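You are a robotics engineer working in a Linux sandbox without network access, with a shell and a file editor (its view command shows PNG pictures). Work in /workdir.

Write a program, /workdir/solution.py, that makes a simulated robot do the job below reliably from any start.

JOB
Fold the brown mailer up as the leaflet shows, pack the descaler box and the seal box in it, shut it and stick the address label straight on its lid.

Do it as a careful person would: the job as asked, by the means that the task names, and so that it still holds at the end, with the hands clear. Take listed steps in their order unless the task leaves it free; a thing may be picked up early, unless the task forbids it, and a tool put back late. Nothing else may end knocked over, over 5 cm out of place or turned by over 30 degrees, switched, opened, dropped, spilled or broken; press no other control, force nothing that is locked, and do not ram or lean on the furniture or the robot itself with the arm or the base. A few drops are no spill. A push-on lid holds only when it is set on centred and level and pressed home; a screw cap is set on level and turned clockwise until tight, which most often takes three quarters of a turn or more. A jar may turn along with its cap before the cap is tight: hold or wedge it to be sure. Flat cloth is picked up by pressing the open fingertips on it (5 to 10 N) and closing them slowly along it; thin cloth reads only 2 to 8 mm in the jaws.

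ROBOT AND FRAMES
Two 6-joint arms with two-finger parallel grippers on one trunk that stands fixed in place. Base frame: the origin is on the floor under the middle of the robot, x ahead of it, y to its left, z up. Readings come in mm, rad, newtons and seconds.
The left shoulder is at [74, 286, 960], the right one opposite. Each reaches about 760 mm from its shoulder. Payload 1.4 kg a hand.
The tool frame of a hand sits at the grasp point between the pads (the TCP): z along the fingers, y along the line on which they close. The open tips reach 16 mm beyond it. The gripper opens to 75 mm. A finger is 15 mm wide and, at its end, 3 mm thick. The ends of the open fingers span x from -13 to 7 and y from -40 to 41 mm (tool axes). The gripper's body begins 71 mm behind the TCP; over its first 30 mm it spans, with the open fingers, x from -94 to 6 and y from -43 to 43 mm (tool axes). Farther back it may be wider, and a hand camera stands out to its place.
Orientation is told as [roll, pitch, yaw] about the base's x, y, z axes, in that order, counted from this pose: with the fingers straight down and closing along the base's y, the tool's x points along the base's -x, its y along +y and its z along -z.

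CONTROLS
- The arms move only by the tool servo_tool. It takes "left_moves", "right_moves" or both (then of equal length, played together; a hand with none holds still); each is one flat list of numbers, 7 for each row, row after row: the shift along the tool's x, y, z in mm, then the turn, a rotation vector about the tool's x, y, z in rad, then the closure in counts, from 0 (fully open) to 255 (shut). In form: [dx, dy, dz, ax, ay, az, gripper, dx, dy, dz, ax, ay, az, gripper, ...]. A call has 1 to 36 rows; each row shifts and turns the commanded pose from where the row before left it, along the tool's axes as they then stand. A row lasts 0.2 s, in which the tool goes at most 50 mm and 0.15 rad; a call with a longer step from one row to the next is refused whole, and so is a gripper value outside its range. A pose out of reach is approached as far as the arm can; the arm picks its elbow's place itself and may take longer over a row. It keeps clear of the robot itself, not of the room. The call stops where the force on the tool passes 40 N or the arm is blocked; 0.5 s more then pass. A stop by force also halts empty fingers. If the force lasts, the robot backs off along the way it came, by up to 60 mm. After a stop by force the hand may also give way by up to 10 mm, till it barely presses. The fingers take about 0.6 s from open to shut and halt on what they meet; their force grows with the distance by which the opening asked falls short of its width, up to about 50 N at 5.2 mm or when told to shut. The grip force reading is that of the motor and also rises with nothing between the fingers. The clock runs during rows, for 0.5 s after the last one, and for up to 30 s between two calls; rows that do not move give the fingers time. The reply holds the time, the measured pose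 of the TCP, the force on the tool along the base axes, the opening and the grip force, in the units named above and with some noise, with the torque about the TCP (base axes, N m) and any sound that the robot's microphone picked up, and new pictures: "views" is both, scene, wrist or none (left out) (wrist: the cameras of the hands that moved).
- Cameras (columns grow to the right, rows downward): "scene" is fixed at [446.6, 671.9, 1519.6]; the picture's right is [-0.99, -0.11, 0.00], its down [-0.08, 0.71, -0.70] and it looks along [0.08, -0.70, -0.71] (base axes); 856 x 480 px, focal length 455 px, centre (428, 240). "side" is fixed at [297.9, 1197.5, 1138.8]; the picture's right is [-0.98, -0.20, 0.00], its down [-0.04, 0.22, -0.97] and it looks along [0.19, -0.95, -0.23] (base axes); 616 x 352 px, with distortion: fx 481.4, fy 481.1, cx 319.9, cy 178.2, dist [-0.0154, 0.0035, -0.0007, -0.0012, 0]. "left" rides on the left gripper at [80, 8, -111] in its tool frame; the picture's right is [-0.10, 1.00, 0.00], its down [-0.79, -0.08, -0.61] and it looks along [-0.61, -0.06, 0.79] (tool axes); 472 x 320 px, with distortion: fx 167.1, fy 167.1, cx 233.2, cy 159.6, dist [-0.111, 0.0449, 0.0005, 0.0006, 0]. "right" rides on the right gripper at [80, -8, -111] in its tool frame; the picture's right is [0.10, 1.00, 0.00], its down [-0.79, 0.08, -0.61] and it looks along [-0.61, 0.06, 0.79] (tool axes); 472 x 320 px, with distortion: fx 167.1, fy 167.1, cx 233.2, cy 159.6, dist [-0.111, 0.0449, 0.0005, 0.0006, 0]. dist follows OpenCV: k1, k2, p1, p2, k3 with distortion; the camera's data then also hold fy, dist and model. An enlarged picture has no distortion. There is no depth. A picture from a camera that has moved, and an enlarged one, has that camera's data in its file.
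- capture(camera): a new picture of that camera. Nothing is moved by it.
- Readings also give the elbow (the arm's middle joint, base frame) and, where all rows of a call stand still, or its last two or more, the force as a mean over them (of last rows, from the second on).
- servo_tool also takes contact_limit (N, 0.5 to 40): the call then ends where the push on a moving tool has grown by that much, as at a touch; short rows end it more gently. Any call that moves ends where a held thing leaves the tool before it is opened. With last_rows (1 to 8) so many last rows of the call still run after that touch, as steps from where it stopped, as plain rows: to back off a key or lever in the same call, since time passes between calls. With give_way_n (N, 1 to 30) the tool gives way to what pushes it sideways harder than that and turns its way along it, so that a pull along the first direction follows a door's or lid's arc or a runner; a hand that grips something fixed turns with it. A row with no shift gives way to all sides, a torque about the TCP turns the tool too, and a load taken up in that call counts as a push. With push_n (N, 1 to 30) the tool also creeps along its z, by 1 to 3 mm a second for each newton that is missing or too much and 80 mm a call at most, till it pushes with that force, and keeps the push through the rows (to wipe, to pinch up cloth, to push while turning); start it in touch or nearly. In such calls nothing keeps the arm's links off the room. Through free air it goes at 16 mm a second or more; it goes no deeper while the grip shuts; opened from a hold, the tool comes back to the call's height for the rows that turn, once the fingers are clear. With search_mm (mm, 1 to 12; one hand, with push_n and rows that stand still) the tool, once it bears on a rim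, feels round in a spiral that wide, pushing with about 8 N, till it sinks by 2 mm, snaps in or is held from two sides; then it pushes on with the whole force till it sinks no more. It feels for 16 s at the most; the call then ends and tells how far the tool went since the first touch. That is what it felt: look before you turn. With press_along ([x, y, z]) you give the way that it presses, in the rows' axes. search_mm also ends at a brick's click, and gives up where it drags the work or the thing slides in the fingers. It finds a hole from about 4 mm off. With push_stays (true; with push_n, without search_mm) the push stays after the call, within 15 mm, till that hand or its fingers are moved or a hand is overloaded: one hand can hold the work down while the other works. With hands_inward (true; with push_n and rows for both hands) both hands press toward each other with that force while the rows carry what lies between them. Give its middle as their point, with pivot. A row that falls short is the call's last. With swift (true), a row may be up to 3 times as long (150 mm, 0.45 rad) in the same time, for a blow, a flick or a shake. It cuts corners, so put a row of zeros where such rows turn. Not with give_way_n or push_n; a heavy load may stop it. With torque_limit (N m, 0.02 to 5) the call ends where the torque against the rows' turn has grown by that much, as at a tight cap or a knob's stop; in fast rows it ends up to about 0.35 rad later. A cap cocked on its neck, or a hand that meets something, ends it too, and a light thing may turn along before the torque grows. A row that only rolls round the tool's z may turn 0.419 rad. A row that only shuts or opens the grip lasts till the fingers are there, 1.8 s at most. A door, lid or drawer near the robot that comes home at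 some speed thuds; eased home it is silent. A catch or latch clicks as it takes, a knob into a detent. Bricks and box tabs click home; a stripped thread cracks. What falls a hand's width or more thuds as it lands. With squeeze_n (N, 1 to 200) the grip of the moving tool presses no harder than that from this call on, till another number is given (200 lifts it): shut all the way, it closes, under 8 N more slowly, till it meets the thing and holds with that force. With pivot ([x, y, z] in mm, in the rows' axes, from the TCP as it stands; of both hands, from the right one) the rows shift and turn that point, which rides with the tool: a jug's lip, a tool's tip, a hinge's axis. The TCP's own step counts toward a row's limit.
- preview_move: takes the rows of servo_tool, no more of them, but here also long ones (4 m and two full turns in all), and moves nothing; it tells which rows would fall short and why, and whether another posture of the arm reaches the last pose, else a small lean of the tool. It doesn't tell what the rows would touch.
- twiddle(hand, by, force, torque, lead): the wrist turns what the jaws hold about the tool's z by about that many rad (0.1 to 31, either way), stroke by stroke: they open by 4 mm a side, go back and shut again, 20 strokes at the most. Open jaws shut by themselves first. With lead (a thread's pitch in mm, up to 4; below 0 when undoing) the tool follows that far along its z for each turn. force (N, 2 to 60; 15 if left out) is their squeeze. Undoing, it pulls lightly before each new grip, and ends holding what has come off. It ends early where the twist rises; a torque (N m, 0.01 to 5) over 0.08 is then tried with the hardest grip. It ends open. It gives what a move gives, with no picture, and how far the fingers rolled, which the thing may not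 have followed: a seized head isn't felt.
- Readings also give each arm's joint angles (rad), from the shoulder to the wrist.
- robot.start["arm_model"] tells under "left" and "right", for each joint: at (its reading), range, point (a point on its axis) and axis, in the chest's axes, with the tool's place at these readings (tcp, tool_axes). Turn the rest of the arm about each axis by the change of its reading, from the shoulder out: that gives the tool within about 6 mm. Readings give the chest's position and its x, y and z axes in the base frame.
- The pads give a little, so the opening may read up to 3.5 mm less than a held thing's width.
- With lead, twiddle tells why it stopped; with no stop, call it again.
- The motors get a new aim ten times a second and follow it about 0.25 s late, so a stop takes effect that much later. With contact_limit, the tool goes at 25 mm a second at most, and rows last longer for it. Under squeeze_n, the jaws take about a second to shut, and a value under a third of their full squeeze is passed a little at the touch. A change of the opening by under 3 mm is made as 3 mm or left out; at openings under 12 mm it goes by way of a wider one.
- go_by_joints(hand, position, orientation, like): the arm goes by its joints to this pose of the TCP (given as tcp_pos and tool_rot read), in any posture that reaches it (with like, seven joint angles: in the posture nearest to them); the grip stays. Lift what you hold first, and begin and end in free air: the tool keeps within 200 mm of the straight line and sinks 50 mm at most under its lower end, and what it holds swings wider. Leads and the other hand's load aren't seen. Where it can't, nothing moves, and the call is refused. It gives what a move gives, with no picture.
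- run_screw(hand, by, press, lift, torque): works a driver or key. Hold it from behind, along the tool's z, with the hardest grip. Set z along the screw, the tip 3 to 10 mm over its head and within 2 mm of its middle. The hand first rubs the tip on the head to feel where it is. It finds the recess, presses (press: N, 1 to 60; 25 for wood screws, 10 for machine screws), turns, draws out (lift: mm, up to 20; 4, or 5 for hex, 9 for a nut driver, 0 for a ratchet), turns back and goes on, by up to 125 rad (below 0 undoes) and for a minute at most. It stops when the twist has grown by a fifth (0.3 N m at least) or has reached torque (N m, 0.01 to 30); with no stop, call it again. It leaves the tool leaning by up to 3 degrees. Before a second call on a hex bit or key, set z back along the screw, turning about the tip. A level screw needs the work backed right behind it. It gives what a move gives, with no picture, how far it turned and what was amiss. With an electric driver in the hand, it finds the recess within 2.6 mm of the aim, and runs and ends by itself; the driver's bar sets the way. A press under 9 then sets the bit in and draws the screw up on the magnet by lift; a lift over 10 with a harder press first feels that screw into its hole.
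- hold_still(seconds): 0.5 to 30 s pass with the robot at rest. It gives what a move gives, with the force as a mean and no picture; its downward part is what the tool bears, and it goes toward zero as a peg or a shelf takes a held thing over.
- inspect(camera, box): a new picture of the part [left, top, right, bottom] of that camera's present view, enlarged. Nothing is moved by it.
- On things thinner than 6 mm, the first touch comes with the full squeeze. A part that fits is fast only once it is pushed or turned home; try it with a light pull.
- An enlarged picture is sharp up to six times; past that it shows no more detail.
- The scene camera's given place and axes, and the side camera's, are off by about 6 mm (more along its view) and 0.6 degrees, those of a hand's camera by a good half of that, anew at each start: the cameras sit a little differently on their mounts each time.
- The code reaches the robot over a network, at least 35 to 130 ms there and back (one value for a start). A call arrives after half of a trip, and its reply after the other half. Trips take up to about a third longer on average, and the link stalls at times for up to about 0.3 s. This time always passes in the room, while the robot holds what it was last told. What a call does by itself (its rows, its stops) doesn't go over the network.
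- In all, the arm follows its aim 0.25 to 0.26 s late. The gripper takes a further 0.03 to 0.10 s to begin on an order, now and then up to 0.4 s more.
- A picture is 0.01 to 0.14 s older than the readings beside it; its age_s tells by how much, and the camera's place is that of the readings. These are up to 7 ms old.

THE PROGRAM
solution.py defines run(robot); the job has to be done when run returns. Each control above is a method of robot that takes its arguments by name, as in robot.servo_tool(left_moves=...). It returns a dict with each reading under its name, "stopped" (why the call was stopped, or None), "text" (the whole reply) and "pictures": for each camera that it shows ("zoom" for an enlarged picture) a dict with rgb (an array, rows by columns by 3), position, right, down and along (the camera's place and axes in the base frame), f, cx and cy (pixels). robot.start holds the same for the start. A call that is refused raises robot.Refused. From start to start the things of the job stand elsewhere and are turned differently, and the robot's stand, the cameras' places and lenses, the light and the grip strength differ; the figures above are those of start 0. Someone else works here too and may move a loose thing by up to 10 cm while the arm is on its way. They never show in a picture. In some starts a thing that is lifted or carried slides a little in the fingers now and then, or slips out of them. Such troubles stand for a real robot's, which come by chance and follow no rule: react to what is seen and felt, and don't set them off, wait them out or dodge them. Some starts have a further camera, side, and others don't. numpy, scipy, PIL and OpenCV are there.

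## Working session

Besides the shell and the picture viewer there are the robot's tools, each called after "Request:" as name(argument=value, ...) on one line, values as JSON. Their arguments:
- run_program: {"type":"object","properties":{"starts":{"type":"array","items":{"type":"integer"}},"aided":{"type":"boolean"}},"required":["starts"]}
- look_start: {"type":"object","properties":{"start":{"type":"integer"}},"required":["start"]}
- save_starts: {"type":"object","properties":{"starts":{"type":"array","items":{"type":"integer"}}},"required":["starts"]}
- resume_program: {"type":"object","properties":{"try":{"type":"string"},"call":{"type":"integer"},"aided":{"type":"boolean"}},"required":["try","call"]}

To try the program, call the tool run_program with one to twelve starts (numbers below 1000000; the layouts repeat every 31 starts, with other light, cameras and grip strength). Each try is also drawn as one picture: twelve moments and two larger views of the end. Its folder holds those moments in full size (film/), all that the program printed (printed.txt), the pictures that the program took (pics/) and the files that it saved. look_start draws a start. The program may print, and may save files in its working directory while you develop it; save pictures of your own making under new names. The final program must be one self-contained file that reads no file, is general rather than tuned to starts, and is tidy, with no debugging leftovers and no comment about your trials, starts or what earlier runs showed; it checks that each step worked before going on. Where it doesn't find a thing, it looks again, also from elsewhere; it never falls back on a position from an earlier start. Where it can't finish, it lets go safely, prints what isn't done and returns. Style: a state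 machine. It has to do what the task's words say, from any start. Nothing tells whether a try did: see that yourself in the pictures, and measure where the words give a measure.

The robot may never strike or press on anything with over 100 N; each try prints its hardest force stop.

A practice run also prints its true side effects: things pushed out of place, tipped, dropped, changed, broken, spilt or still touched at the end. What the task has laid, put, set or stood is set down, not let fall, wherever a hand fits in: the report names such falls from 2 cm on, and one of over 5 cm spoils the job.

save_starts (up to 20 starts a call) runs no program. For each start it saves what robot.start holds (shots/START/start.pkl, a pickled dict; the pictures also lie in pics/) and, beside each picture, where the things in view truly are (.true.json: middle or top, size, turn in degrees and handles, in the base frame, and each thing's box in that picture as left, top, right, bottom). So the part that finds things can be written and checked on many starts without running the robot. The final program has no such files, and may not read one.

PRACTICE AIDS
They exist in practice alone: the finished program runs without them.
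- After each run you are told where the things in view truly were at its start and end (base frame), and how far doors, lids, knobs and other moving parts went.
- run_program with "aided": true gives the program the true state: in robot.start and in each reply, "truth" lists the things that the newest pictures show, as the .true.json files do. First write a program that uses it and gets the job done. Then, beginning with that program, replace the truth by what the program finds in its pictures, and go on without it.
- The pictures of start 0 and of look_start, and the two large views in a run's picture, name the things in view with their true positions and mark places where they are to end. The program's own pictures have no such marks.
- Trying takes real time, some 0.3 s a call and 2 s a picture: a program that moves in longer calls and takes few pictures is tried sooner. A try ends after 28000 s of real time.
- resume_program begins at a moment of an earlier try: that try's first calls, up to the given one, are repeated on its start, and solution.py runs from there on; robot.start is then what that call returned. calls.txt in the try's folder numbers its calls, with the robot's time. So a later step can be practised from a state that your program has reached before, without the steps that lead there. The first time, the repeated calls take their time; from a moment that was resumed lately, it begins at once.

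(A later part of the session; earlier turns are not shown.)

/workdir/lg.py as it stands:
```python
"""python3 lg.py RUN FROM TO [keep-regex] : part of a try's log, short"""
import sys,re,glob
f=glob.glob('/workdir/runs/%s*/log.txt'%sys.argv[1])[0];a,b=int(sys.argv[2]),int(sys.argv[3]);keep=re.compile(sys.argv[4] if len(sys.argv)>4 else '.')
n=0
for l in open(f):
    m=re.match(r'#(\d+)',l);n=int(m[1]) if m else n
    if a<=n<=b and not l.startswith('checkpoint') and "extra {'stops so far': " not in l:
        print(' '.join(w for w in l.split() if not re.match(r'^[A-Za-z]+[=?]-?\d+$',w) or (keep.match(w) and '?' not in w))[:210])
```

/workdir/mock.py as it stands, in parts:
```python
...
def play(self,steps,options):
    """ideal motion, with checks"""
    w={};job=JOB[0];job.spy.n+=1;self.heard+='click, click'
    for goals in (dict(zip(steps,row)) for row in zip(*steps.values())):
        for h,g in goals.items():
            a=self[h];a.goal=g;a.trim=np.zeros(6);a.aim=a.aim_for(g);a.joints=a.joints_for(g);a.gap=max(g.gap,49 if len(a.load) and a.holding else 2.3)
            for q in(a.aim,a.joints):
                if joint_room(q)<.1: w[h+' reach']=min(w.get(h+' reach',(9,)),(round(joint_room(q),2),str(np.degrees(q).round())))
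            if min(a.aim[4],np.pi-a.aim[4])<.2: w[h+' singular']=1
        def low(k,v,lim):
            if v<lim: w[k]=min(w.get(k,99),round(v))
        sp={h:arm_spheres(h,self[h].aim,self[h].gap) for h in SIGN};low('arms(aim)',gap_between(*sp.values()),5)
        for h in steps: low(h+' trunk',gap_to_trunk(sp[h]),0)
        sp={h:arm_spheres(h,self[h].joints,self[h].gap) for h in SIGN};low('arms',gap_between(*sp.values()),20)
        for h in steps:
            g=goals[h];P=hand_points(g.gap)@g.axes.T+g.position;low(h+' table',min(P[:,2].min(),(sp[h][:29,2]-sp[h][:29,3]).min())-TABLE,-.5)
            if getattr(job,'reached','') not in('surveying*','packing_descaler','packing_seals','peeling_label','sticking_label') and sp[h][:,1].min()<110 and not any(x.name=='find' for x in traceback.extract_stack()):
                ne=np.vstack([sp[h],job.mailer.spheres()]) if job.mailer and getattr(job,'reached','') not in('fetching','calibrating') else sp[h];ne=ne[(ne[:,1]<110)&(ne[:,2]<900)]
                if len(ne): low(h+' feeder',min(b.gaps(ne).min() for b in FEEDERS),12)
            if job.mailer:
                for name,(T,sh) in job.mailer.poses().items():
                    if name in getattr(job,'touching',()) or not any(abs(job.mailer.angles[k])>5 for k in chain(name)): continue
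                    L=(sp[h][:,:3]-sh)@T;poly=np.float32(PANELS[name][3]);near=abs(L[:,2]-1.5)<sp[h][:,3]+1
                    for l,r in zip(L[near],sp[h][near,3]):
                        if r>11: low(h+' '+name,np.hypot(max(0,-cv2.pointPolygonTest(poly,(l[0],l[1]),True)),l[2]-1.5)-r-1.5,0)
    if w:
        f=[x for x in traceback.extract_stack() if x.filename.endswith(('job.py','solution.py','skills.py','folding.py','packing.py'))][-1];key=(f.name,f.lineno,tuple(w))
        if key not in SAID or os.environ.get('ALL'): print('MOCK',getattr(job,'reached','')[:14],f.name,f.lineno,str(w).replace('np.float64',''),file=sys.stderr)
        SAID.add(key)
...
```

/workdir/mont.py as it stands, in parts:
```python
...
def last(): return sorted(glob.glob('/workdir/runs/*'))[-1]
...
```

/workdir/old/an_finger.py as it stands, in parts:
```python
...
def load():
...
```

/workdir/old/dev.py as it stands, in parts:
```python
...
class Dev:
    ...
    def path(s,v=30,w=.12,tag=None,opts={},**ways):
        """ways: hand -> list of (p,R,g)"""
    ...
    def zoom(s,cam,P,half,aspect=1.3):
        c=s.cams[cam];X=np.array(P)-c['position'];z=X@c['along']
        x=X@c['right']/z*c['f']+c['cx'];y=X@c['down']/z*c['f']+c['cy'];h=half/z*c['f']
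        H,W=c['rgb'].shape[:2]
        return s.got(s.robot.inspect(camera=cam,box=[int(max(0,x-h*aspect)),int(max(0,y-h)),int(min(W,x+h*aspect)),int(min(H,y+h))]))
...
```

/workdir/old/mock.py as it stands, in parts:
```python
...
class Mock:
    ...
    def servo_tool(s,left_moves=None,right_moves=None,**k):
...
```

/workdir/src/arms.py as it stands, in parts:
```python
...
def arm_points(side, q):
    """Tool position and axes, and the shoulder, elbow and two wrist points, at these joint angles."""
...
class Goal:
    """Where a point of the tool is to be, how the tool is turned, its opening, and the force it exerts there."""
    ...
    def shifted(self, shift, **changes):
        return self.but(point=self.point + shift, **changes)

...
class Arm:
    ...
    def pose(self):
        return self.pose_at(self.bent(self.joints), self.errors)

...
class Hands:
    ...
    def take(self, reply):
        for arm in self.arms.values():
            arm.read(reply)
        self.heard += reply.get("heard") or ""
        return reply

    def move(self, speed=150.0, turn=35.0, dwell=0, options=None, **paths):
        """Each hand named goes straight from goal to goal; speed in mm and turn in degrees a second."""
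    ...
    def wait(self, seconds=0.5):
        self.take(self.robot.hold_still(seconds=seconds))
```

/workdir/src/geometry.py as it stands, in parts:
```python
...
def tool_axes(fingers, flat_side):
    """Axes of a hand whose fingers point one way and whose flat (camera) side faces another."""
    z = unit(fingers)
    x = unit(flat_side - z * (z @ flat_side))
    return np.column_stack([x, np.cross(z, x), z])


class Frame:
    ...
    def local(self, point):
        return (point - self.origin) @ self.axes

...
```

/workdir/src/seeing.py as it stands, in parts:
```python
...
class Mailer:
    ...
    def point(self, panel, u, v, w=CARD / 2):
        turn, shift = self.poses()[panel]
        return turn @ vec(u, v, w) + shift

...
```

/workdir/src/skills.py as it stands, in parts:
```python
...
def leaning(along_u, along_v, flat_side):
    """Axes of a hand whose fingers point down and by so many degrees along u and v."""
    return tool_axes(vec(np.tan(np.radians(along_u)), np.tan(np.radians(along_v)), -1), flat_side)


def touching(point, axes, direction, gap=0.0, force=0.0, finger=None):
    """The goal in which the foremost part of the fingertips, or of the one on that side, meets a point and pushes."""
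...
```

```bash
cd /workdir; grep -n -A14 'lifting = ' old/src_091/folding.py | cut -c1-200; for n in 0 1 2 3 6; do grep -E '^#[0-9]+ (lift [0-9]|again)' runs/089_start$n/log.txt | sed -E 's/\| [0-9]+,[0-9]+,[0-9]+ y-?[0-9]+//; s/ (B|LID|TF|rw|lw|lbe|rbe|lfe|rfe|RO|LO|LT|RT|RI|LI)[=?]-?[0-9]+//g; s/^#[0-9]+ lift //' | tr '\n' ';'; echo; done; python3 - <<'EOF'
import pickle,numpy as np,sys
sys.path.insert(0,'/workdir/src')
from arms import *
np.set_printoptions(precision=3,suppress=True,linewidth=200)
for n,h,aim,q,w in pickle.load(open('/workdir/runs/092_start1/wrench.pkl','rb')):
    if h=='right' and 204<=n<=211: print(n,aim-q,np.degrees(q).round(),w[:3].round(1))
EOF
```

```text
152:        lifting = self.wall_pusher("front", -24, lambda angle: 50, lambda angle: leaning(np.interp(angle, (40, 120), (8, 32)), 58, -U), OPEN)
153-        for angle in (25, 45, 65, 85, 102):
154-            hands.track("right", [lifting(angle, 3.6 + angle / 60)])
155-            self.show(f"lift {angle}", "right")
156-        pushing = self.wall_pusher("front", -24, lambda angle: 53,
157-                                   lambda angle: leaning(np.interp(angle, (40, 120), (8, 32)), np.interp(angle, (70, 130), (58, 45)), -U))
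158-        back = -45 * pushing(50).axes[:, 2]
159-        hands["right"].trim = np.zeros(6)
160-        hands.move(right=[lifting(75, 2), lifting(50, off=3), lifting(50, off=3).shifted(back)])
161-        hands.move(dwell=2, right=pushing(50, off=3).shifted(back))
162-        hands.move(right=pushing(50, off=6))
163-        hands.settle("right", within=2)
164-        self.show("again", "right")
165-        for angle, force in ((70, 2), (90, 4), (110, 5.5), (130, 6.5), (140, 9)):
166-            hands.track("right", [pushing(angle, force)])
25 |r e-3,2,-9 F-0,-0,4 o40  F=21;45 |r e-7,-2,-13 F-0,1,5 o52  F=32;65 |r e-12,-9,-16 F1,5,2 o55  F=43;85 |r e-8,5,-3 F1,3,2 o40  F=90;102 |r e5,4,8 F0,4,-1 o20  F=103;#237 again |r e3,6,20 F0,1,-3 o19  F=54;
25 |r e2,-0,-5 F-1,1,4 o35  F=20;45 |r e1,-4,-9 F-0,3,3 o45  F=32;65 |r e-6,-7,-11 F1,5,2 o52  F=45;85 |r e-8,0,-4 F1,5,1 o43  F=78;102 |r e-5,4,2 F1,5,0 o27  F=100;#216 again |r e-0,-0,0 F0,2,-1 o7  F=48;
25 |r e1,5,-7 F-1,-1,5 o40  F=24;45 |r e-3,-2,-11 F-0,1,5 o52  F=32;65 |r e-6,-8,-11 F0,4,4 o60  F=50;85 |r e-8,-2,-7 F1,4,2 o54  F=81;102 |r e-1,1,2 F0,4,1 o38  F=102;#207 again |r e-0,0,0 F0,0,-0 o3  F=50;
25 |r e-2,4,-7 F-0,0,4 o42  F=22;45 |r e-4,-2,-10 F0,2,4 o52  F=32;65 |r e-10,-3,-10 F1,4,2 o47  F=49;85 |r e-12,7,-3 F0,1,2 o28  F=71;102 |r e-6,1,-1 F1,3,0 o15  F=82;#209 again |r e-1,1,-1 F-1,-2,-1 o17  F=39;
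25 |r e2,3,-6 F-1,-1,5 o38  F=22;45 |r e1,-3,-10 F-1,1,5 o47  F=32;65 |r e-3,-8,-11 F-0,4,5 o53  F=49;85 |r e-5,-1,-3 F-0,4,3 o44  F=83;102 |r e-6,3,1 F0,4,1 o30  F=104;#234 again |r e-0,0,-1 F-0,-0,0 o2  F=51;
204 [ 0.008  0.006  0.009 -0.001 -0.007  0.001] [ 43.  65.  75.  -9. 129.  56.] [-0.4 -1.7  0.7]
205 [ 0.    -0.029 -0.011 -0.042  0.05   0.012] [ 42.  65.  69.   1. 134.  52.] [-2.2 -2.5 -2.2]
206 [ 0.005 -0.046 -0.014 -0.046  0.042  0.021] [ 43.  65.  68.   2. 134.  53.] [ 1.6 -0.2 -5.3]
207 [ 0.021 -0.046 -0.018 -0.089  0.027  0.022] [ 44.  63.  70.   1. 130.  56.] [ 0.  -3.8 -3. ]
208 [ 0.021 -0.044 -0.026 -0.11   0.029  0.026] [ 46.  63.  71.  -3. 126.  58.] [ 0.1 -3.5 -3.9]
209 [0. 0. 0. 0. 0. 0.] [ 47.  63.  72.  -1. 121.  60.] [-0.3 -1.5 -0.4]
210 [ 0.    -0.002  0.004  0.004 -0.     0.001] [ 47.  63.  72.  -1. 121.  60.] [-0.5 -0.2 -1.7]
211 [ 0.017 -0.04  -0.039 -0.068  0.028  0.008] [ 47.  62.  73.  -5. 122.  61.] [-3.8 -6.9 -4.5]
```

```bash
cd /workdir; cat > tips.py <<'EOF'
"""python3 tips.py RUN CHECKPOINT side FROM TO : tip (actual, aim) in the frame of that checkpoint's mailer"""
import sys,glob,pickle;sys.path.insert(0,'/workdir/src')
from dev import *
r=glob.glob('/workdir/runs/%s*'%sys.argv[1])[0];n,st,arms,_=pickle.load(open(r+'/cp_%s.pkl'%sys.argv[2],'rb'));a=arms[sys.argv[3]];P=st['mailer'].place
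print('frame',P.origin,P.yaw);log={l[0]:l for l in pickle.load(open(r+'/log.pkl','rb'))}
for n,h,aim,q,w in pickle.load(open(r+'/wrench.pkl','rb')):
    if h==a.side and int(sys.argv[4])<=n<=int(sys.argv[5]):
        a.aim,a.joints=aim,q;t=P.local(a.point());R=P.axes.T@a.pose()[1];a.joints=aim
        print(n,t.round(),'aim',P.local(a.point()).round(),'dir',(100*R[:,2]).round(),'lag',(100*(aim-q)).round(),' '.join(x for x in log.get(n,(0,0,''))[2].split() if re.match(sys.argv[6] if len(sys.argv)>6 else 'F=',x)))
EOF
python3 tips.py 092_start1 raising_front3 right 268 277; sed -n '269,277p' runs/092_start1/calls.txt | cut -c1-150
```

```text
frame [389.9 300.9 740. ] -3.97837103342603
268 [-20. -73.  71.] aim [-19. -54. 101.] dir [  5.  83. -55.] lag [ 2. -2. -3. -4. -1.  1.] F=51
269 [-21. -55.  78.] aim [-18. -39. 102.] dir [ 10.  83. -55.] lag [ 1. -1. -3. -4. -1.  1.] F=73
270 [-16. -39.  84.] aim [-17. -29.  95.] dir [ 18.  83. -53.] lag [ 1.  0. -1. -4. -1.  1.] F=95
271 [ -19. -115.  104.] aim [ -18. -125.   96.] dir [ -1.  88. -48.] lag [-1. -1. -1.  7. -1. -3.] F=46
272 [ -17. -131.   75.] aim [ -16. -145.   61.] dir [  5.  88. -47.] lag [-1. -0.  1.  7. -1. -3.] F=46
273 [-13. -98.  56.] aim [ -14. -109.   35.] dir [  5.  89. -46.] lag [-0.  1.  0.  6. -2. -2.] F=51
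274 [-13. -99.  54.] aim [ -16. -123.   15.] dir [  4.  88. -47.] lag [-1.  2.  2. 10. -4. -4.] F=49
275 [-12. -98.  55.] aim [ -14. -109.   35.] dir [  4.  88. -47.] lag [-0.  1.  1.  5. -3. -2.] F=51
276 [-16. -70.  72.] aim [-13. -80.  63.] dir [ 10.  89. -44.] lag [-1. -1.  1.  6. -1. -2.] F=46
277 [-17. -60.  65.] aim [-15. -69.  59.] dir [ 18.  83. -52.] lag [-0. -1.  0.  6. -1. -1.] F=46
269 442.9 s servo_tool
270 443.9 s servo_tool
271 445.7 s servo_tool
272 447.1 s servo_tool
273 448.2 s servo_tool
274 449.2 s servo_tool
275 450.1 s servo_tool
276 451.5 s servo_tool
277 452.7 s servo_tool
```

```bash
cd /workdir; cat > solution.py <<'EOF'
import sys; sys.path.insert(0,'/workdir/src')
from dev import *
@experiment
def run(d):
    H=d.hands;R=d.spy
    def lag(tag):
        print(tag,*['%s %s F%s'%(h[0],(1000*(H[h].aim-H[h].joints)).round(),H[h].wrench[:3].round()) for h in SIGN],'t%.1f'%R.last['time_s'])
    def sync(h,q):
        p,A,_=arm_points(h,q)
        try:
            r=R.go_by_joints(hand=h,position=[float(v) for v in p],orientation=[float(v) for v in Rotation.from_matrix(A*[-1,1,-1]).as_euler('xyz')],like=R.last[h+'_joint angles'])
            H.take(r);H[h].aim=q.copy();print('   stopped:',r['stopped'])
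        except R.Refused as e: print('refused',e)
    A=Goal((400,-120,900),leaning(0,40,-X),30);B=Goal((300,-420,930),leaning(10,0,-X),30)
    def tour(tag):
        for g,n in((A,'A'),(B,'B')): H.move(right=g);lag(tag+n)
    tour('0');tour('1')
    H.take(R.servo_tool(right_moves=[10,10,0,0.05,0.04,0,100],views='none'));tour('desync')
    g=touching(vec(330,420,TABLE),tool_axes(-Z,-X),-Z,0,10);H.move(left=[g.shifted(60*Z,force=(0,0,0)),g]);lag('press')
    sync('right',H['right'].joints);lag('synced');H.wait(1);lag('wait');tour('2')
    sync('left',H['left'].aim);lag('left to aim');H.move(left=g);lag('left again')
    sync('left',H['left'].joints);lag('left to joints');H.move(left=g);lag('left again');H.move(left=g.shifted(60*Z,force=(0,0,0)));lag('up')
EOF
```

```text
(no output)
```

Request:
run_program(starts=[0], aided=true)

```text
start 0: the program ran to its end; ended at 36 s after 17 calls; force stops 0; side effects: none; picture: runs/093_start0/film.png
truly, at the start (base frame, mm): brown mailer middle [424.0, 115.0, 741.0], turned -84.0 degrees; descaler box middle [561.0, -416.0, 762.0], turned -17.0 degrees; brown mailer inside top [428.0, 115.0, 743.0], turned -84.0 degrees; seal box middle [586.0, -335.0, 761.0], turned -17.0 degrees; address label middle [616.0, -241.0, 827.0], turned -17.0 degrees; brown mailer right front ear middle [345.0, -16.0, 741.0], turned to -0.0 degrees (shut 90.0, open 0.0); brown mailer front wall middle [332.0, 106.0, 741.0], turned to 0.0 degrees (shut 90.0, open 0.0); brown mailer right outer wall middle [437.0, -15.0, 741.0], turned to 0.0 degrees (shut 90.0, open 0.0); brown mailer right wall top middle [440.0, -49.0, 741.0], turned to 0.0 degrees (shut 90.0, open 0.0); brown mailer left front ear middle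 [321.0, 228.0, 741.0], turned to -0.0 degrees (shut 90.0, open 0.0); brown mailer right inner wall middle [443.0, -84.0, 741.0], turned to 0.0 degrees (shut 90.0, open 0.0); brown mailer left outer wall middle [412.0, 244.0, 741.0], turned to 0.0 degrees (shut 90.0, open 0.0); brown mailer right back ear middle [527.0, 2.0, 741.0], turned to 0.0 degrees (shut 90.0, open 0.0); brown mailer back wall middle [517.0, 124.0, 741.0], turned to -0.0 degrees (shut 90.0, open 0.0); brown mailer left wall top middle [408.0, 279.0, 741.0], turned to 0.0 degrees (shut 90.0, open 0.0); brown mailer left inner wall middle [405.0, 313.0, 741.0], turned to 0.0 degrees (shut 90.0, open 0.0)
truly, at the end (base frame, mm): brown mailer middle [424.0, 115.0, 741.0], turned -84.0 degrees; descaler box middle [561.0, -416.0, 762.0], turned -17.0 degrees; brown mailer inside top [428.0, 115.0, 743.0], turned -84.0 degrees; seal box middle [586.0, -335.0, 761.0], turned -17.0 degrees; address label middle [616.0, -241.0, 827.0], turned -17.0 degrees; brown mailer left inner wall middle [405.0, 313.0, 741.0], turned to 0.0 degrees (shut 90.0, open 0.0); brown mailer left wall top middle [408.0, 279.0, 741.0], turned to 0.0 degrees (shut 90.0, open 0.0); brown mailer left front ear middle [321.0, 228.0, 741.0], turned to -0.0 degrees (shut 90.0, open 0.0); brown mailer left outer wall middle [412.0, 244.0, 741.0], turned to 0.0 degrees (shut 90.0, open 0.0); brown mailer left back ear middle [504.0, 245.0, 741.0], turned to 0.0 degrees (shut 90.0, open 0.0); brown mailer front wall middle [332.0, 106.0, 741.0], turned to 0.0 degrees (shut 90.0, open 0.0); brown mailer left lid wing middle [598.0, 242.0, 741.0], turned to 0.0 degrees (shut 90.0, open 0.0); brown mailer back wall middle [517.0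, 124.0, 741.0], turned to -0.0 degrees (shut 90.0, open 0.0); service pack board middle [595.0, -306.0, 746.0], turned -17.0 degrees; brown mailer lid middle [608.0, 132.0, 741.0], turned to 0.0 degrees (shut 90.0, open 0.0); brown mailer right inner wall middle [443.0, -84.0, 741.0], turned to 0.0 degrees (shut 90.0, open 0.0)
truly, parts that move: brown mailer right front ear turns from 90 (shut) to 0 (open) degrees: -0 at the start, -0 to -0 on the way, -0 at the end; brown mailer front wall turns from 90 (shut) to 0 (open) degrees: 0 at the start, 0 to 0 on the way, 0 at the end; brown mailer right outer wall turns from 90 (shut) to 0 (open) degrees: 0 at the start, 0 to 0 on the way, 0 at the end; brown mailer right wall top turns from 90 (shut) to 0 (open) degrees: 0 at the start, 0 to 0 on the way, 0 at the end; brown mailer left front ear turns from 90 (shut) to 0 (open) degrees: -0 at the start, -0 to -0 on the way, -0 at the end; brown mailer right inner wall turns from 90 (shut) to 0 (open) degrees: 0 at the start, 0 to 0 on the way, 0 at the end; brown mailer left outer wall turns from 90 (shut) to 0 (open) degrees: 0 at the start, 0 to 0 on the way, 0 at the end; brown mailer right back ear turns from 90 (shut) to 0 (open) degrees: 0 at the start, 0 to 0 on the way, 0 at the end
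0A l [ 0. -1.  1. -0.  0. -2.] F[-1.  0.  0.] r [-4. 10. -4. -4.  9. -7.] F[-0. -0.  0.] t3.6
0B l [ 0. -1.  1. -0.  0. -2.] F[ 1. -0.  0.] r [ -8.  -8.   7.  -3.   1. -10.] F[ 0.  1. -0.] t6.5
1A l [ 0. -1.  1. -0.  0. -2.] F[-0.  1.  0.] r [ 4.  6. -3. -8.  5.  2.] F[-4. -0. -1.] t9.3
1B l [ 0. -1.  1. -0.  0. -2.] F[-0.  0. -0.] r [ 1. -5.  3. -5. -4. -1.] F[ 3. -0.  2.] t12.1
desyncA l [ 0. -1.  1. -0.  0. -2.] F[ 1. -1. -0.] r [-32.  -8. -47.  41.  51. -52.] F[-2. -1. -1.] t15.9
desyncB l [ 1. -2.  3. -2. -1. -1.] F[ 1. -0. -0.] r [-54.  30. -45.  -4.  65. -48.] F[0. 0. 0.] t18.8
press l [  6.  38.   8. -40. -13.   8.] F[-0. -0. 13.] r [-51.  29. -45.  -5.  66. -48.] F[1. 0. 0.] t22.9
   stopped: None
synced l [  6.  38.   9. -42. -14.   8.] F[ 0.  0. 12.] r [-0.  0. -1. -0. -2. -0.] F[-0.  1.  0.] t23.7
wait l [  6.  38.   9. -42. -14.   8.] F[ 1. -1. 11.] r [-1.  1. -2.  1.  0. -1.] F[ 1. -1. -0.] t25.4
2A l [  5.  38.   8. -42. -14.   7.] F[ 1. -1. 10.] r [  4.  22. -27.   6.   7.   1.] F[-3. -1.  0.] t28.2
2B l [  6.  38.   7. -40. -13.   6.] F[ 0.  0. 11.] r [  0. -13.   8.  -2.  -5.   3.] F[ 0. -0.  0.] t31.0
   stopped: None
left to aim l [  4.  38.   9. -42. -14.   6.] F[ 0. -2. 10.] r [ -1. -14.   9.  -2.  -3.   1.] F[ 0. -1. -0.] t31.9
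left again l [  5.  38.   8. -42. -14.   7.] F[ 0. -2. 10.] r [ -1. -14.   9.  -2.  -3.   1.] F[ 0. -0.  1.] t32.7
   stopped: None
left to joints l [ 1.  3. -0. -2. -2.  1.] F[1. 0. 1.] r [ -1. -14.   9.  -2.  -3.   1.] F[ 1. -1.  0.] t33.5
left again l [ -0.  39.   7. -41.  -6.   4.] F[-2. -2. 12.] r [ -1. -14.   9.  -2.  -2.  -0.] F[ 1. -0. -1.] t34.4
up l [  2. -16.   7.   5.   6.   2.] F[ 1. -0. -1.] r [ -1. -14.   9.  -2.  -2.  -0.] F[2. 0. 0.] t35.6
```

```bash
cd /workdir; python3 lg.py 092_start4 270 304 '^(F)=' | cut -c1-150; echo; python3 lg.py 092_start0 845 887 '^(F|B|RO|RT|RI)=' | cut -c1-150; echo; python3 lg.py 092_start3 695 735 '^(F|B|RO|RT|RI)=' | cut -c1-150
```

```text
#270 push 140 |r e-2,-4,-0 F1,8,-6 o26 | 393,289,741 y-2 F=137
#271 extra {'stopped in row 5 (right hand)': 'the arm was blocked (hand on something outside); the commanded pose is now the measured one'}
#281 extra {'stopped in row 5 (right hand)': 'the arm was blocked (hand on something outside); the commanded pose is now the measured one'}
#282 extra {'stopped in row 2 (right hand)': 'the arm was blocked (hand on something outside); the commanded pose is now the measured one'}
Trouble in raising front: a move was cut short: stopped in row 2 (right hand): the arm was blocked (hand on something outside); the commanded pose is 
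#282 TROUBLE a move was cut short: stopped in row 2 (right hand): the arm was blocked (hand on something outside); the commanded pose is now the measu
#282 trouble |l e0,0,0 F0,0,0 o0 |r e0,0,0 F0,0,0 o0 | 401,332,741 y-9 F=75
#292 seen q0.82 [406.9 333.2] -8.3 front=48~5 back=86~1 lid=-10~2 | 402,328,741 y-9 F=71
#297 seen q0.92 [405.7 332.2] -8.7 front=72~1 back=86~1 lid=-9~1 | 402,328,741 y-9 F=71
#297 MARK raising_front t478 | 402,328,741 y-9 F=71
#297 MARK folding_right_ears t478 | 402,328,741 y-9 F=71

#848 ear |r e-1,-1,-3 F-1,2,0 o10 g2.3 | 387,256,742 y-76 B=84 F=91 RI=8 RO=43 RT=7
#849 stood |r e0,1,3 F-1,1,-1 o18 g2.3 | 386,256,743 y-76 t1 B=92 F=92 RI=8 RO=43 RT=7
#858 roll (180, 88) |r e2,4,4 F-2,1,1 o6 | 386,256,742 y-76 B=91 F=91 RI=8 RO=44 RT=7
#859 roll (150, 105) |r e-4,-0,3 F-1,0,3 o8 | 386,256,742 y-76 B=91 F=91 RI=8 RO=62 RT=7
#860 roll (105, 120) |r e0,-3,4 F-1,1,2 o9 | 386,256,742 y-76 B=91 F=91 RI=9 RO=81 RT=9
#861 roll (63, 108) |r e4,-6,-6 F-3,2,-0 o6 | 386,256,741 y-76 F=91 RI=21 RO=90 RT=27
#862 roll (45, 85) |r e4,-5,-9 F-4,2,-2 o7 | 386,256,741 y-76 B=91 F=91 RI=20 RO=90 RT=65
#863 roll (42, 64) |r e4,-2,-7 F-3,2,-1 o4 g61.0 | 386,256,741 y-76 B=91 F=91 RI=37 RO=89 RT=70
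#864 roll (48, 40) |r e4,-0,-0 F-3,3,-2 o10 | 386,256,741 y-76 B=91 F=90 RI=57 RO=89 RT=71
#865 roll (54, 20) |r e3,4,1 F-3,3,-2 o11 | 387,257,741 y-76 B=91 F=90 RI=55 RO=90 RT=89
#866 roll (56, 8) |r e3,5,3 F-3,3,-3 o11 | 387,257,741 y-76 B=91 F=90 RI=55 RO=90 RT=92
#868 low |r e2,4,2 F-3,1,-2 o15 | 386,257,741 y-76 B=91 F=90 RI=54 RO=90 RT=93
#869 close 65 |r e3,4,0 F-3,1,-0 o21 g32.5 | 386,257,741 y-76 B=91 F=91 RI=60 RO=90 RT=98
#870 close 74 |r e1,5,1 F-3,1,-0 o19 | 386,258,741 y-75 B=91 F=91 RI=80 RO=90 RT=83
#871 extra {'stopped in row 2 (right hand)': 'the held thing left the tool; the commanded pose is now the measured one'}
#873 close 82 |r e-0,3,3 F-0,-0,-1 o10 | 380,256,742 y-76 B=91 F=91 RI=107 RO=89 RT=69
#874 pinched [95. 12. 10.] |r e-2,1,2 F-0,0,-1 o3 g8.6 |l e-4,-15,-8 F0,-2,-2 o18 g2.3 | 378,257,742 y-76 B=91 F=91 RI=111 RO=90 RT=68
#877 palm 7 [92. 22. 19.] |r e-3,-2,4 F-0,1,-8 o55 | 378,257,742 y-76 B=91 F=91 RI=102 RO=89 RT=71
#878 shut |r e-1,-2,4 F-0,1,-8 o54 g8.6 | 378,257,742 y-76 B=91 F=91 RI=110 RO=90 RT=69
#879 palm 12 [90. 22. 19.] |r e-4,-1,5 F0,1,-13 o92 | 378,257,742 y-76 B=91 F=91 RI=102 RO=89 RT=71
#880 shut |r e-2,-1,4 F-0,1,-13 o90 g8.7 | 378,257,742 y-76 B=91 F=91 RI=110 RO=90 RT=69
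#881 palm 16 [90. 22. 18.] |r e-4,-1,3 F1,1,-17 o119 | 378,257,742 y-76 B=91 F=91 RI=101 RO=89 RT=72
#882 shut |r e-2,-2,4 F0,1,-17 o118 g8.7 | 378,257,742 y-76 B=91 F=91 RI=110 RO=90 RT=69
#883 palm 18 [89. 21. 17.] |r e-4,-2,3 F1,1,-19 o132 | 378,257,742 y-76 B=91 F=91 RI=101 RO=89 RT=71
#884 shut |r e-3,-3,3 F0,1,-19 o132 g8.7 | 378,258,742 y-76 B=91 F=91 RI=110 RO=90 RT=69
#885 palm 18 [90. 22. 17.] |r e-4,-2,3 F0,1,-19 o133 | 378,258,742 y-76 B=91 F=91 RI=101 RO=89 RT=72
#886 shut |r e-3,-2,3 F0,1,-19 o132 g8.7 | 378,258,741 y-76 B=91 F=91 RI=110 RO=90 RT=69
Trouble in rolling right side: the right tabs did not click
#886 TROUBLE the right tabs did not click ['118, in rolling_right_side', '400, in roll_side']
#886 trouble |l e-5,-14,-8 F1,-2,-1 o19 g2.3 |r e-3,-2,3 F0,1,-19 o132 g8.7 | 378,258,741 y-76 B=91 F=91 RI=110 RO=90 RT=69

#695 ear |r e-2,0,-0 F2,-1,-1 o16 g2.4 | 403,245,741 y-78 B=79 F=91 RI=2 RO=42 RT=16
#696 stood |r e-2,6,3 F-0,-1,-5 o42 g2.4 | 404,246,741 y-77 B=92 F=91 RI=2 RO=42 RT=16
#704 roll (180, 88) |r e-5,4,6 F2,-2,-0 o6 | 404,246,742 y-77 B=91 F=91 RI=2 RO=43 RT=16
#705 roll (150, 105) |r e-4,1,5 F1,-1,-1 o5 | 404,246,742 y-77 B=91 F=91 RI=2 RO=60 RT=17
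#706 roll (105, 120) |r e-3,-1,4 F0,-1,-2 o6 | 404,246,742 y-77 B=91 F=91 RI=4 RO=79 RT=20
#707 roll (63, 108) |r e0,-3,-3 F-1,0,-3 o17 | 404,246,741 y-77 F=91 RI=12 RO=90 RT=36
#708 roll (45, 85) |r e4,-3,-6 F-0,-0,-3 o28 | 404,246,741 y-77 B=91 F=91 RI=17 RO=90 RT=65
#709 roll (42, 64) |r e2,-1,5 F0,0,-4 o29 | 404,246,741 y-77 B=91 F=91 RI=26 RO=89 RT=68
#710 roll (48, 40) |r e2,0,9 F-1,1,-4 o26 | 404,246,741 y-77 B=91 F=91 RI=50 RO=89 RT=69
#711 roll (54, 20) |r e3,3,6 F-0,0,-4 o27 | 404,246,741 y-77 B=91 F=91 RI=72 RO=89 RT=71
#712 roll (56, 8) |r e2,3,2 F-0,-0,-3 o27 | 404,247,742 y-77 B=91 F=91 RI=75 RO=89 RT=71
#714 low |r e2,3,0 F0,-2,-3 o32 | 404,247,741 y-77 B=91 F=91 RI=75 RO=89 RT=71
#715 extra {'stopped in row 3 (right hand)': 'the held thing left the tool; the commanded pose is now the measured one'}
#717 close 65 |r e3,2,1 F-1,-1,-1 o10 | 403,246,741 y-76 B=91 F=91 RI=90 RO=89 RT=67
#718 extra {'stopped in row 2 (right hand)': 'the held thing left the tool; the commanded pose is now the measured one'}
#720 close 74 |r e4,1,-0 F-1,0,-1 o9 | 402,246,741 y-77 B=91 F=91 RI=101 RO=89 RT=65
#721 close 82 |r e3,1,-0 F-1,0,-1 o9 g15.3 | 401,247,741 y-76 B=91 F=91 RI=110 RO=90 RT=64
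#722 pinched [95. 9. 9.] |r e0,-2,1 F-0,0,-1 o2 g8.4 |l e2,-9,-2 F0,-2,-7 o33 g2.4 | 400,246,742 y-77 B=91 F=91 RI=115 RO=90 RT=64
#725 palm 7 [93. 19. 16.] |r e-2,-4,3 F0,2,-8 o53 | 400,246,741 y-77 B=90 F=91 RI=106 RO=89 RT=67
#726 shut |r e-1,-5,3 F-1,2,-9 o53 g8.7 | 400,247,741 y-77 B=90 F=91 RI=110 RO=90 RT=69
#727 palm 12 [91. 19. 16.] |r e-3,-4,2 F0,1,-13 o90 | 400,246,741 y-77 B=90 F=91 RI=103 RO=89 RT=69
#728 shut |r e-1,-4,2 F-0,2,-13 o89 g8.7 | 400,247,741 y-77 B=90 F=91 RI=110 RO=90 RT=69
#729 palm 16 [90. 18. 15.] |r e-4,-5,1 F0,1,-17 o119 | 400,246,741 y-77 B=90 F=91 RI=102 RO=89 RT=71
#730 shut |r e-2,-5,1 F-0,1,-17 o118 g8.7 | 400,246,741 y-77 B=90 F=91 RI=110 RO=90 RT=69
#731 palm 18 [90. 18. 14.] |r e-4,-5,0 F0,1,-18 o126 | 400,246,741 y-77 B=90 F=91 RI=102 RO=89 RT=71
#732 shut |r e-2,-5,0 F-0,1,-18 o124 g8.7 | 400,247,741 y-77 B=90 F=91 RI=110 RO=90 RT=69
#733 palm 18 [90. 18. 14.] |r e-4,-5,0 F0,1,-18 o126 | 400,247,741 y-77 B=90 F=91 RI=102 RO=89 RT=71
#734 shut |r e-2,-5,1 F0,1,-18 o124 g8.7 | 400,247,741 y-77 B=90 F=91 RI=110 RO=90 RT=69
Trouble in rolling right side: the right tabs did not click
#734 TROUBLE the right tabs did not click ['118, in rolling_right_side', '400, in roll_side']
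#734 trouble |l e1,-9,-2 F0,-2,-7 o33 g2.4 |r e-2,-5,1 F0,1,-18 o124 g8.7 | 400,247,741 y-77 B=90 F=91 RI=110 RO=90 RT=69
```

```bash
cd /workdir; for n in 4 6 7; do echo "== $n"; grep -E '^#[0-9]+ (close 82|pinched \[|palm|shut |extra.*heard)' runs/092_start$n/log.txt | sed -E 's/ (LID|TF|rw|lw|lbe|rbe|lfe|rfe)[=?]-?[0-9]+//g; s/ [A-Z]+\?-?[0-9]+//g; s/\| [0-9]+,[0-9]+,[0-9]+ y-?[0-9]+//' | cut -c1-140; done; python3 - <<'EOF'
import cv2,glob,numpy as np
ims=[]
for n,a in ((0,887),(3,735)):
    fs=sorted(glob.glob(f'/workdir/runs/092_start{n}/pics/*zoom.png'),key=lambda f:abs(int(f.split('/')[-1].split('_')[0])-a))
    im=cv2.imread(fs[0]);print(fs[0],im.shape);ims.append(cv2.resize(im,(int(im.shape[1]*480/im.shape[0]),480)))
cv2.imwrite('/workdir/pics/m.png',np.hstack(ims))
EOF
```

```text
== 4
#404 close 82 |r e2,5,2 F-1,-0,-1 o11  B=90 F=89 RI=102 RO=90 RT=70
#405 pinched [95. 16. 10.] |r e1,5,2 F-0,-1,-0 o4 g8.5 |l e-2,1,-1 F-0,-0,-14 o30 g2.2  B=90 F=89 RI=111 RO=90 RT=68
#408 palm 7 [91. 26. 20.] |r e-3,2,5 F0,0,-8 o52  B=90 F=89 RI=107 RO=89 RT=70
#409 shut |r e-1,2,5 F-1,1,-8 o51 g8.5  B=90 F=89 RI=110 RO=90 RT=70
#410 palm 12 [91. 26. 20.] |r e-4,2,5 F0,0,-13 o84  B=90 F=89 RI=108 RO=89 RT=69
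#411 shut |r e-2,1,4 F-0,0,-13 o83 g8.7  B=90 F=89 RI=107 RO=90 RT=72
#412 palm 16 [90. 25. 18.] |r e-4,1,3 F0,-0,-16 o108  B=90 F=89 RI=90 RO=89 RT=89
#511 close 82 |l e0,2,0 F2,-3,3 o14  F=87 LI=101 LO=90 LT=71 RI=90 RO=90 RT=90
#512 pinched [-95.  13.   9.] |l e1,2,1 F1,-3,3 o7 g8.5 |r e4,-5,-1 F0,1,-14 o81 g8.7  F=87 LI=110 LO=90 LT=69 RI=90 RO=90 RT=90
#515 palm 7 [-96.  26.  19.] |l e-1,1,3 F1,2,-11 o35  F=87 LI=108 LO=89 LT=69 RI=90 RO=90 RT=90
#516 shut |l e0,1,2 F0,1,-9 o33 g8.7  F=88 LI=98 LO=90 LT=82 RI=90 RO=90 RT=90
#517 palm 12 [-94.  25.  16.] |l e1,1,1 F-0,0,-13 o56  F=88 LI=94 LO=89 LT=85 RI=90 RO=90 RT=90
== 6
#450 close 82 |r e1,5,1 F-3,1,-2 o15  B=89 F=88 RI=99 RO=90 RT=72
#451 pinched [95. 16. 10.] |r e1,5,2 F-3,1,-2 o9 g8.8 |l e-4,11,-7 F-1,-2,-5 o32 g2.4  B=89 F=88 RI=107 RO=89 RT=72
#454 palm 7 [95. 22. 17.] |r e-1,-2,3 F-1,2,-9 o50  B=89 F=87 RI=98 RO=89 RT=80
#565 close 82 |l e-2,4,2 F1,-0,-1 o10  F=87 LI=103 LO=90 LT=70 RI=97 RO=89 RT=83
#566 pinched [-95.  14.  10.] |l e-1,3,2 F0,-0,-0 o4 g8.8 |r e5,-2,-0 F-1,0,-14 o82 g8.8  F=87 LI=101 LO=90 LT=78 RI=97 RO=89 RT=83
#569 palm 7 [-93.  24.  18.] |l e2,0,3 F-1,3,-12 o32  F=88 LI=97 LO=89 LT=81 RI=97 RO=89 RT=83
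== 7
#449 close 82 |r e1,2,2 F-1,-0,-1 o8  B=91 F=88 RI=105 RO=89 RT=68
#450 pinched [95. 12. 10.] |r e-0,1,2 F-0,-0,-1 o2 g8.7 |l e6,5,-6 F-2,-1,-6 o25 g2.2  B=91 F=89 RI=111 RO=90 RT=68
#453 palm 7 [90. 20. 17.] |r e-4,-3,4 F-0,2,-8 o53  B=91 F=88 RI=101 RO=89 RT=71
#454 shut |r e-1,-2,4 F-1,2,-8 o52 g8.7  B=91 F=88 RI=110 RO=90 RT=69
#455 palm 12 [91. 21. 18.] |r e-4,-2,4 F-0,1,-13 o88  B=91 F=88 RI=108 RO=89 RT=69
#456 shut |r e-3,-3,4 F-1,1,-14 o87 g8.7  B=91 F=88 RI=110 RO=90 RT=69
#457 palm 16 [89. 20. 17.] |r e-6,-4,3 F-0,1,-17 o115  B=91 F=88 RI=109 RO=89 RT=69
#458 shut |r e-4,-3,3 F-0,1,-17 o115 g8.7  B=91 F=88 RI=111 RO=90 RT=68
#459 palm 18 [88. 21. 17.] |r e-6,-3,2 F0,1,-19 o129  B=91 F=88 RI=101 RO=89 RT=72
#460 shut |r e-3,-3,2 F0,1,-19 o127 g8.7  B=91 F=88 RI=103 RO=90 RT=76
#461 palm 18 [88. 20. 16.] |r e-5,-4,1 F1,0,-18 o128  B=91 F=88 RI=95 RO=89 RT=83
#562 close 82 |l e1,2,0 F2,-1,-1 o13  F=87 LI=101 LO=90 LT=71 RI=95 RO=90 RT=85
#563 pinched [-95.  13.   8.] |l e2,2,-0 F1,-1,0 o8 g8.4 |r e4,-7,-5 F0,0,-13 o86 g8.7  F=88 LI=110 LO=90 LT=69 RI=95 RO=90 RT=85
#566 palm 7 [-96.  26.  19.] |l e-1,2,3 F-0,2,-11 o32  F=88 LI=106 LO=89 LT=70 RI=95 RO=90 RT=85
#567 shut |l e-0,2,3 F0,1,-11 o32 g8.7  F=87 LI=107 LO=90 LT=72 RI=95 RO=90 RT=85
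#568 palm 12 [-93.  26.  17.] |l e2,1,2 F-0,1,-14 o51  B=88 LI=91 LO=89 LT=88 RI=95 RO=90 RT=85
/workdir/runs/092_start0/pics/893_zoom.png (480, 856, 3)
/workdir/runs/092_start3/pics/740_zoom.png (480, 856, 3)
```

View /workdir/pics/m.png

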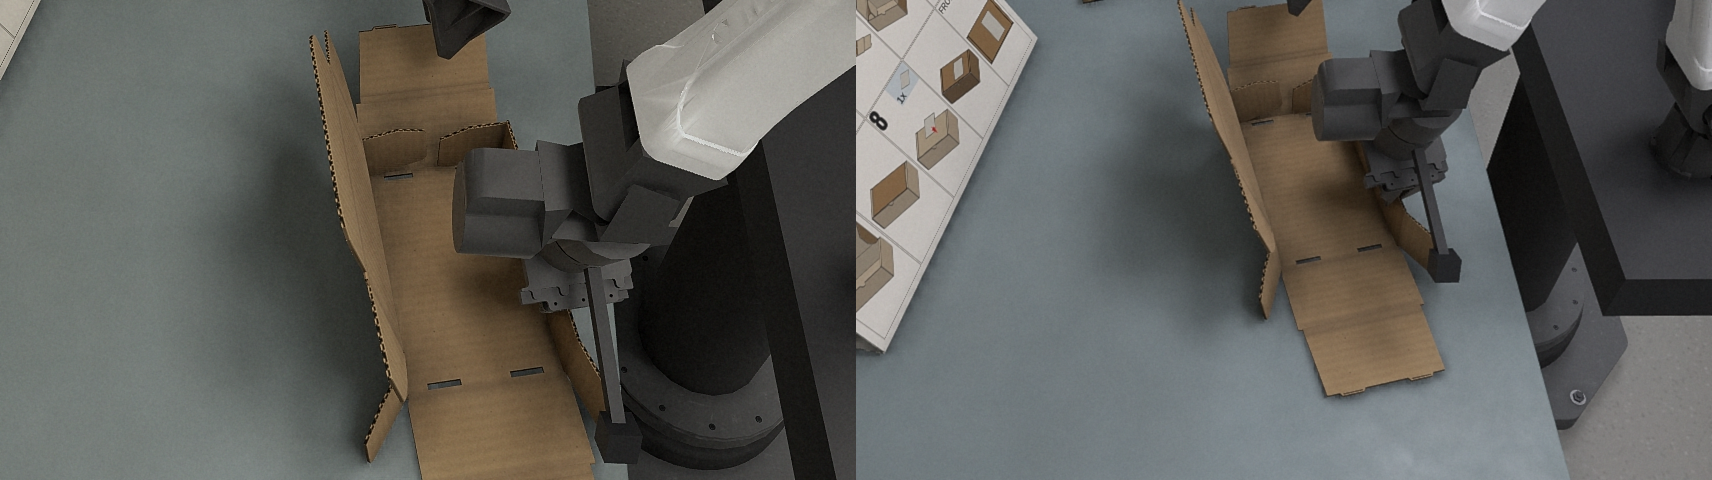

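```bash
cd /workdir; python3 - <<'EOF'
import pickle,numpy as np,sys
sys.path.insert(0,'/workdir/src')
from arms import *
np.set_printoptions(precision=1,suppress=True,linewidth=200)
for run,a,b in (('092_start0',868,874),('092_start3',713,722),('092_start7',443,450)):
  print(run)
  for n,h,aim,q,w in pickle.load(open(f'/workdir/runs/{run}/wrench.pkl','rb')):
    if h=='left' and a<=n<=b: print(n,(1000*(aim-q)).round(),arm_points(h,q)[0].round(),arm_points(h,aim)[0].round(),w[:3].round(1))
EOF
grep -c 'left the tool' runs/092*/log.txt; grep -h -B1 'extra.*left the tool' runs/092*/log.txt | grep -v extra | cut -d' ' -f2,3 | sort | uniq -c | sort -rn | head -20
```

```text
092_start0
868 [-9.  6. 11. 86. -4.  1.] [313. 293. 773.] [286. 289. 771.] [ 0.8 -0.4 10.6]
869 [-9.  7. 12. 84. -6.  3.] [313. 294. 773.] [286. 289. 771.] [-0.4  0.  10.6]
870 [-10.   7.  12.  84.  -6.   3.] [313. 294. 773.] [286. 289. 771.] [ 1.1 -0.3 10.3]
871 [0. 0. 0. 0. 0. 0.] [314. 294. 774.] [314. 294. 774.] [-0.2  0.7  0.1]
872 [-8. 13.  8. 59. -4. -2.] [306. 293. 774.] [286. 289. 771.] [ 1.3 -0.5  1.2]
873 [-6. 12. 10. 55. -4. -2.] [306. 292. 774.] [286. 289. 771.] [0.4 0.7 1. ]
874 [-7. 13.  8. 49. -6. -5.] [304. 292. 774.] [286. 289. 771.] [-0.3 -0.3  2.3]
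092_start3
713 [-10.  20.  30.  76.   6.  -6.] [333. 291. 782.] [297. 288. 772.] [ 0.9  2.1 12. ]
714 [-10.  20.  30.  76.   6.  -6.] [333. 291. 782.] [297. 288. 772.] [ 0.6  1.4 11.5]
715 [0. 0. 0. 0. 0. 0.] [336. 293. 784.] [336. 293. 784.] [-0.6 -0.2  0.2]
716 [-7. 21. 31. 69.  5.  2.] [331. 291. 782.] [297. 288. 772.] [-0.2  1.2  5.2]
717 [-9. 21. 31. 68.  7.  0.] [331. 291. 782.] [297. 288. 772.] [0.9 0.  5. ]
718 [0. 0. 0. 0. 0. 0.] [335. 292. 784.] [335. 292. 784.] [-0.6 -0.1  0. ]
719 [-3. 25. 26. 68.  3.  1.] [330. 290. 782.] [297. 288. 772.] [2.  0.6 6.5]
720 [-4. 25. 27. 67.  3.  0.] [330. 290. 782.] [297. 288. 772.] [2.3 0.9 5. ]
721 [-6. 27. 25. 65.  2. -1.] [329. 291. 782.] [297. 288. 772.] [1.8 1.  7.4]
722 [-8. 25. 25. 63.  3. -5.] [328. 291. 782.] [297. 288. 772.] [1.1 0.1 6.5]
092_start7
443 [ 3. 18. 20. 48. 62. 17.] [308. 289. 773.] [285. 298. 765.] [-0.9 -0.1 15.6]
444 [ 3. 18. 20. 48. 62. 17.] [308. 289. 772.] [285. 298. 765.] [-1.7  1.  15.2]
445 [ 3. 18. 20. 47. 62. 16.] [308. 289. 773.] [285. 298. 765.] [ 0.  -1.  15.6]
446 [0. 0. 0. 0. 0. 0.] [309. 288. 773.] [309. 288. 773.] [ 0.8 -1.2  0. ]
447 [-0. 17. 21. 41. 59. 13.] [307. 290. 773.] [285. 298. 765.] [ 1.  -0.8  6.6]
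448 [ 3. 16. 21. 40. 59. 13.] [307. 289. 772.] [285. 298. 765.] [ 1.1 -0.1  5.8]
449 [ 3. 18. 20. 40. 55. 16.] [307. 290. 773.] [285. 298. 765.] [-0.3  0.3 10.1]
450 [ 2. 17. 21. 37. 55. 16.] [306. 290. 773.] [285. 298. 765.] [ 0.3 -0.8  8.1]
runs/092_start0/log.txt:2
runs/092_start1/log.txt:0
runs/092_start3/log.txt:2
runs/092_start4/log.txt:1
runs/092_start6/log.txt:2
runs/092_start7/log.txt:1
      6 --
      2 low |r
      2 close 74
      2 close 65
      1 pinched [95.
      1 low |l
```

```bash
cd /workdir; for n in 4 7; do echo "== $n"; grep -E '^#[0-9]+ +(close [0-9]\.|before|on lid|plan|feeder|grasp|shove|down|laid|dabbed|pressed \(90, 10, 75.0, 10|backstop|[a-z]+ (box|label) from)' runs/092_start$n/log.txt | sed -E 's/ \| [0-9]+,[0-9]+,[0-9]+ y.*//; s/np.float64//g' | cut -c1-130; done; sed -n 292,296p src/packing.py
```

```text
== 4
#545 address label from (480, -220): 0.88 [ 568. -149.  827.] -84
#548    close 0.91 1.00 [ 566.8 -147.2  827. ] -83.9 true [561.0, -149.0, 827.0] -84.0
#551 seal box from (480, -220): 0.89 [ 469. -161.  770.] -84
#554    close 0.90 0.75 [ 468.8 -156.7  770. ] -83.7 true [463.0, -158.0, 761.0] -84.0
#557 descaler box from (480, -220): 0.75 [ 385. -170.  772.] -78
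#560    close 0.71 0.99 [ 384.8 -165.2  772. ] -83.8 true [379.0, -166.0, 762.0] -84.0
#560 grasp 12 (180, 38, 0)
#563    before 0.83 [ 384.1 -163.9  772. ] -84.5 true [379.0, -166.0, 762.0] -84.0
#582 down |r e1,-5,-1 F0,2,-4 o19 g49.1
#587    close 0.71 1.00 [412.5 193.4 763. ] -144.3 true [409.0, 192.0, 753.0] -144.0
#590    close 0.90 0.74 [ 468.2 -156.3  770. ] -83.9 true [463.0, -158.0, 761.0] -84.0
#590 grasp 7 (180, 44, -11)
#594    before 1.00 [ 469.4 -155.1  770. ] -84.3 true [463.0, -158.0, 761.0] -84.0
#608 down |r e2,-5,-0 F0,3,-6 o28 g45.1
#613    close 0.90 0.61 [448.3 142.3 761. ] -144.5 true [445.0, 141.0, 752.0] -145.0
#803 backstop |r e1,-2,2 F-0,0,-10 o68
#819 pressed (90, 10, 75.0, 10) |l e-0,-4,-2 F0,-1,-9 o49
#827    close 0.90 1.00 [ 566.9 -146.   827. ] -83.8 true [561.0, -149.0, 827.0] -84.0
#828 plan (11.483333333333334, 'right', (20, 0, -10, -1), (50, 0, -10, -1), 0)
#840 feeder None -> 63.78047180175781
#851 laid |r e-0,2,2 F-0,1,-0 o8
#866    on lid 0.89 1.00 askew -1.3 [368.  184.5 804.5] -89.2 true [365.0, 183.0, 804.0] -89.0
#875 dabbed 8 |l e-4,-3,-4 F1,0,2 o6
#884 dabbed 30 |l e-2,-3,-3 F0,0,3 o6
#892 dabbed 50 |l e-1,-2,-3 F0,0,2 o5
#896    on lid 0.90 1.00 askew -1.4 [367.4 184.7 804.5] -89.3 true [365.0, 183.0, 804.0] -89.0
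== 7
#600 address label from (480, -220): 0.92 [ 469. -341.  827.] 120
#603    close 0.92 0.99 [ 468.9 -341.4  827. ] 118.6 true [469.0, -329.0, 827.0] 120.0
#606 seal box from (480, -220): 0.89 [ 553. -293.  770.] -60
#609    close 0.91 0.82 [ 554.5 -294.1  770. ] -62.4 true [554.0, -280.0, 761.0] 120.0
#612 descaler box from (480, -220): 0.92 [ 628. -254.  772.] -60
#615    close 0.84 1.00 [ 632.6 -252.4  772. ] -61.3 true [628.0, -238.0, 762.0] 120.0
#615 grasp 8 (0, 38, 6)
#618    before 1.00 [ 632.1 -256.5  772. ] -61.2 true [628.0, -238.0, 762.0] 120.0
#640 down |r e2,-5,-0 F0,2,-4 o22 g49.3
#645    close 0.87 1.00 [408.6 190.7 763. ] -144.9 true [398.0, 200.0, 753.0] -144.0
#648    close 0.88 0.50 [ 556.4 -291.7  770. ] -60.8 true [554.0, -280.0, 761.0] 120.0
#651    close 0.91 0.88 [ 555.8 -295.5  770. ] -62.1 true [554.0, -280.0, 761.0] 120.0
#651 grasp 4 (0, 38, -11)
#658    before 0.92 [ 557.2 -296.6  770. ] -61.5 true [554.0, -280.0, 761.0] 120.0
#677 down |r e1,-4,1 F-0,3,-5 o26 g45.0
#682    close 0.87 0.66 [447.  140.1 761. ] -145.1 true [438.0, 151.0, 752.0] -144.0
#880 backstop |r e0,-4,1 F1,1,-8 o61
#898 pressed (90, 10, 75.0, 10) |l e-3,-7,-4 F0,-2,-9 o45
#906    close 0.91 0.99 [ 468.9 -340.4  827. ] 118.9 true [469.0, -329.0, 827.0] 120.0
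#907 plan (8.479166666666666, 'right', (35, 12, -80, -1), (40, 12, -80, -1), 0)
#921 feeder 236.59701538085938 -> 79.5042495727539
#931 laid |r e0,2,3 F-1,1,-1 o2
#947    on lid 0.84 1.00 askew 1.6 [360.  182.2 804.5] -85.3 true [348.0, 191.0, 804.0] -84.0
#956 dabbed 8 |l e-4,-2,-3 F1,0,1 o4
#965 dabbed 30 |l e-3,-1,-4 F1,0,3 o6
#974 dabbed 50 |l e-3,-0,-3 F0,0,3 o6
#978    on lid 0.85 1.00 askew 1.4 [360.  182.1 804.5] -85.4 true [348.0, 191.0, 804.0] -84.0
        hands.move(speed=30, **{side: leaving[1]})
        self.snap(centre=spot.origin, half=80)
        hands.move(**{side: leaving[2]})
        self.park(side)
        self.lift_off(other)
```

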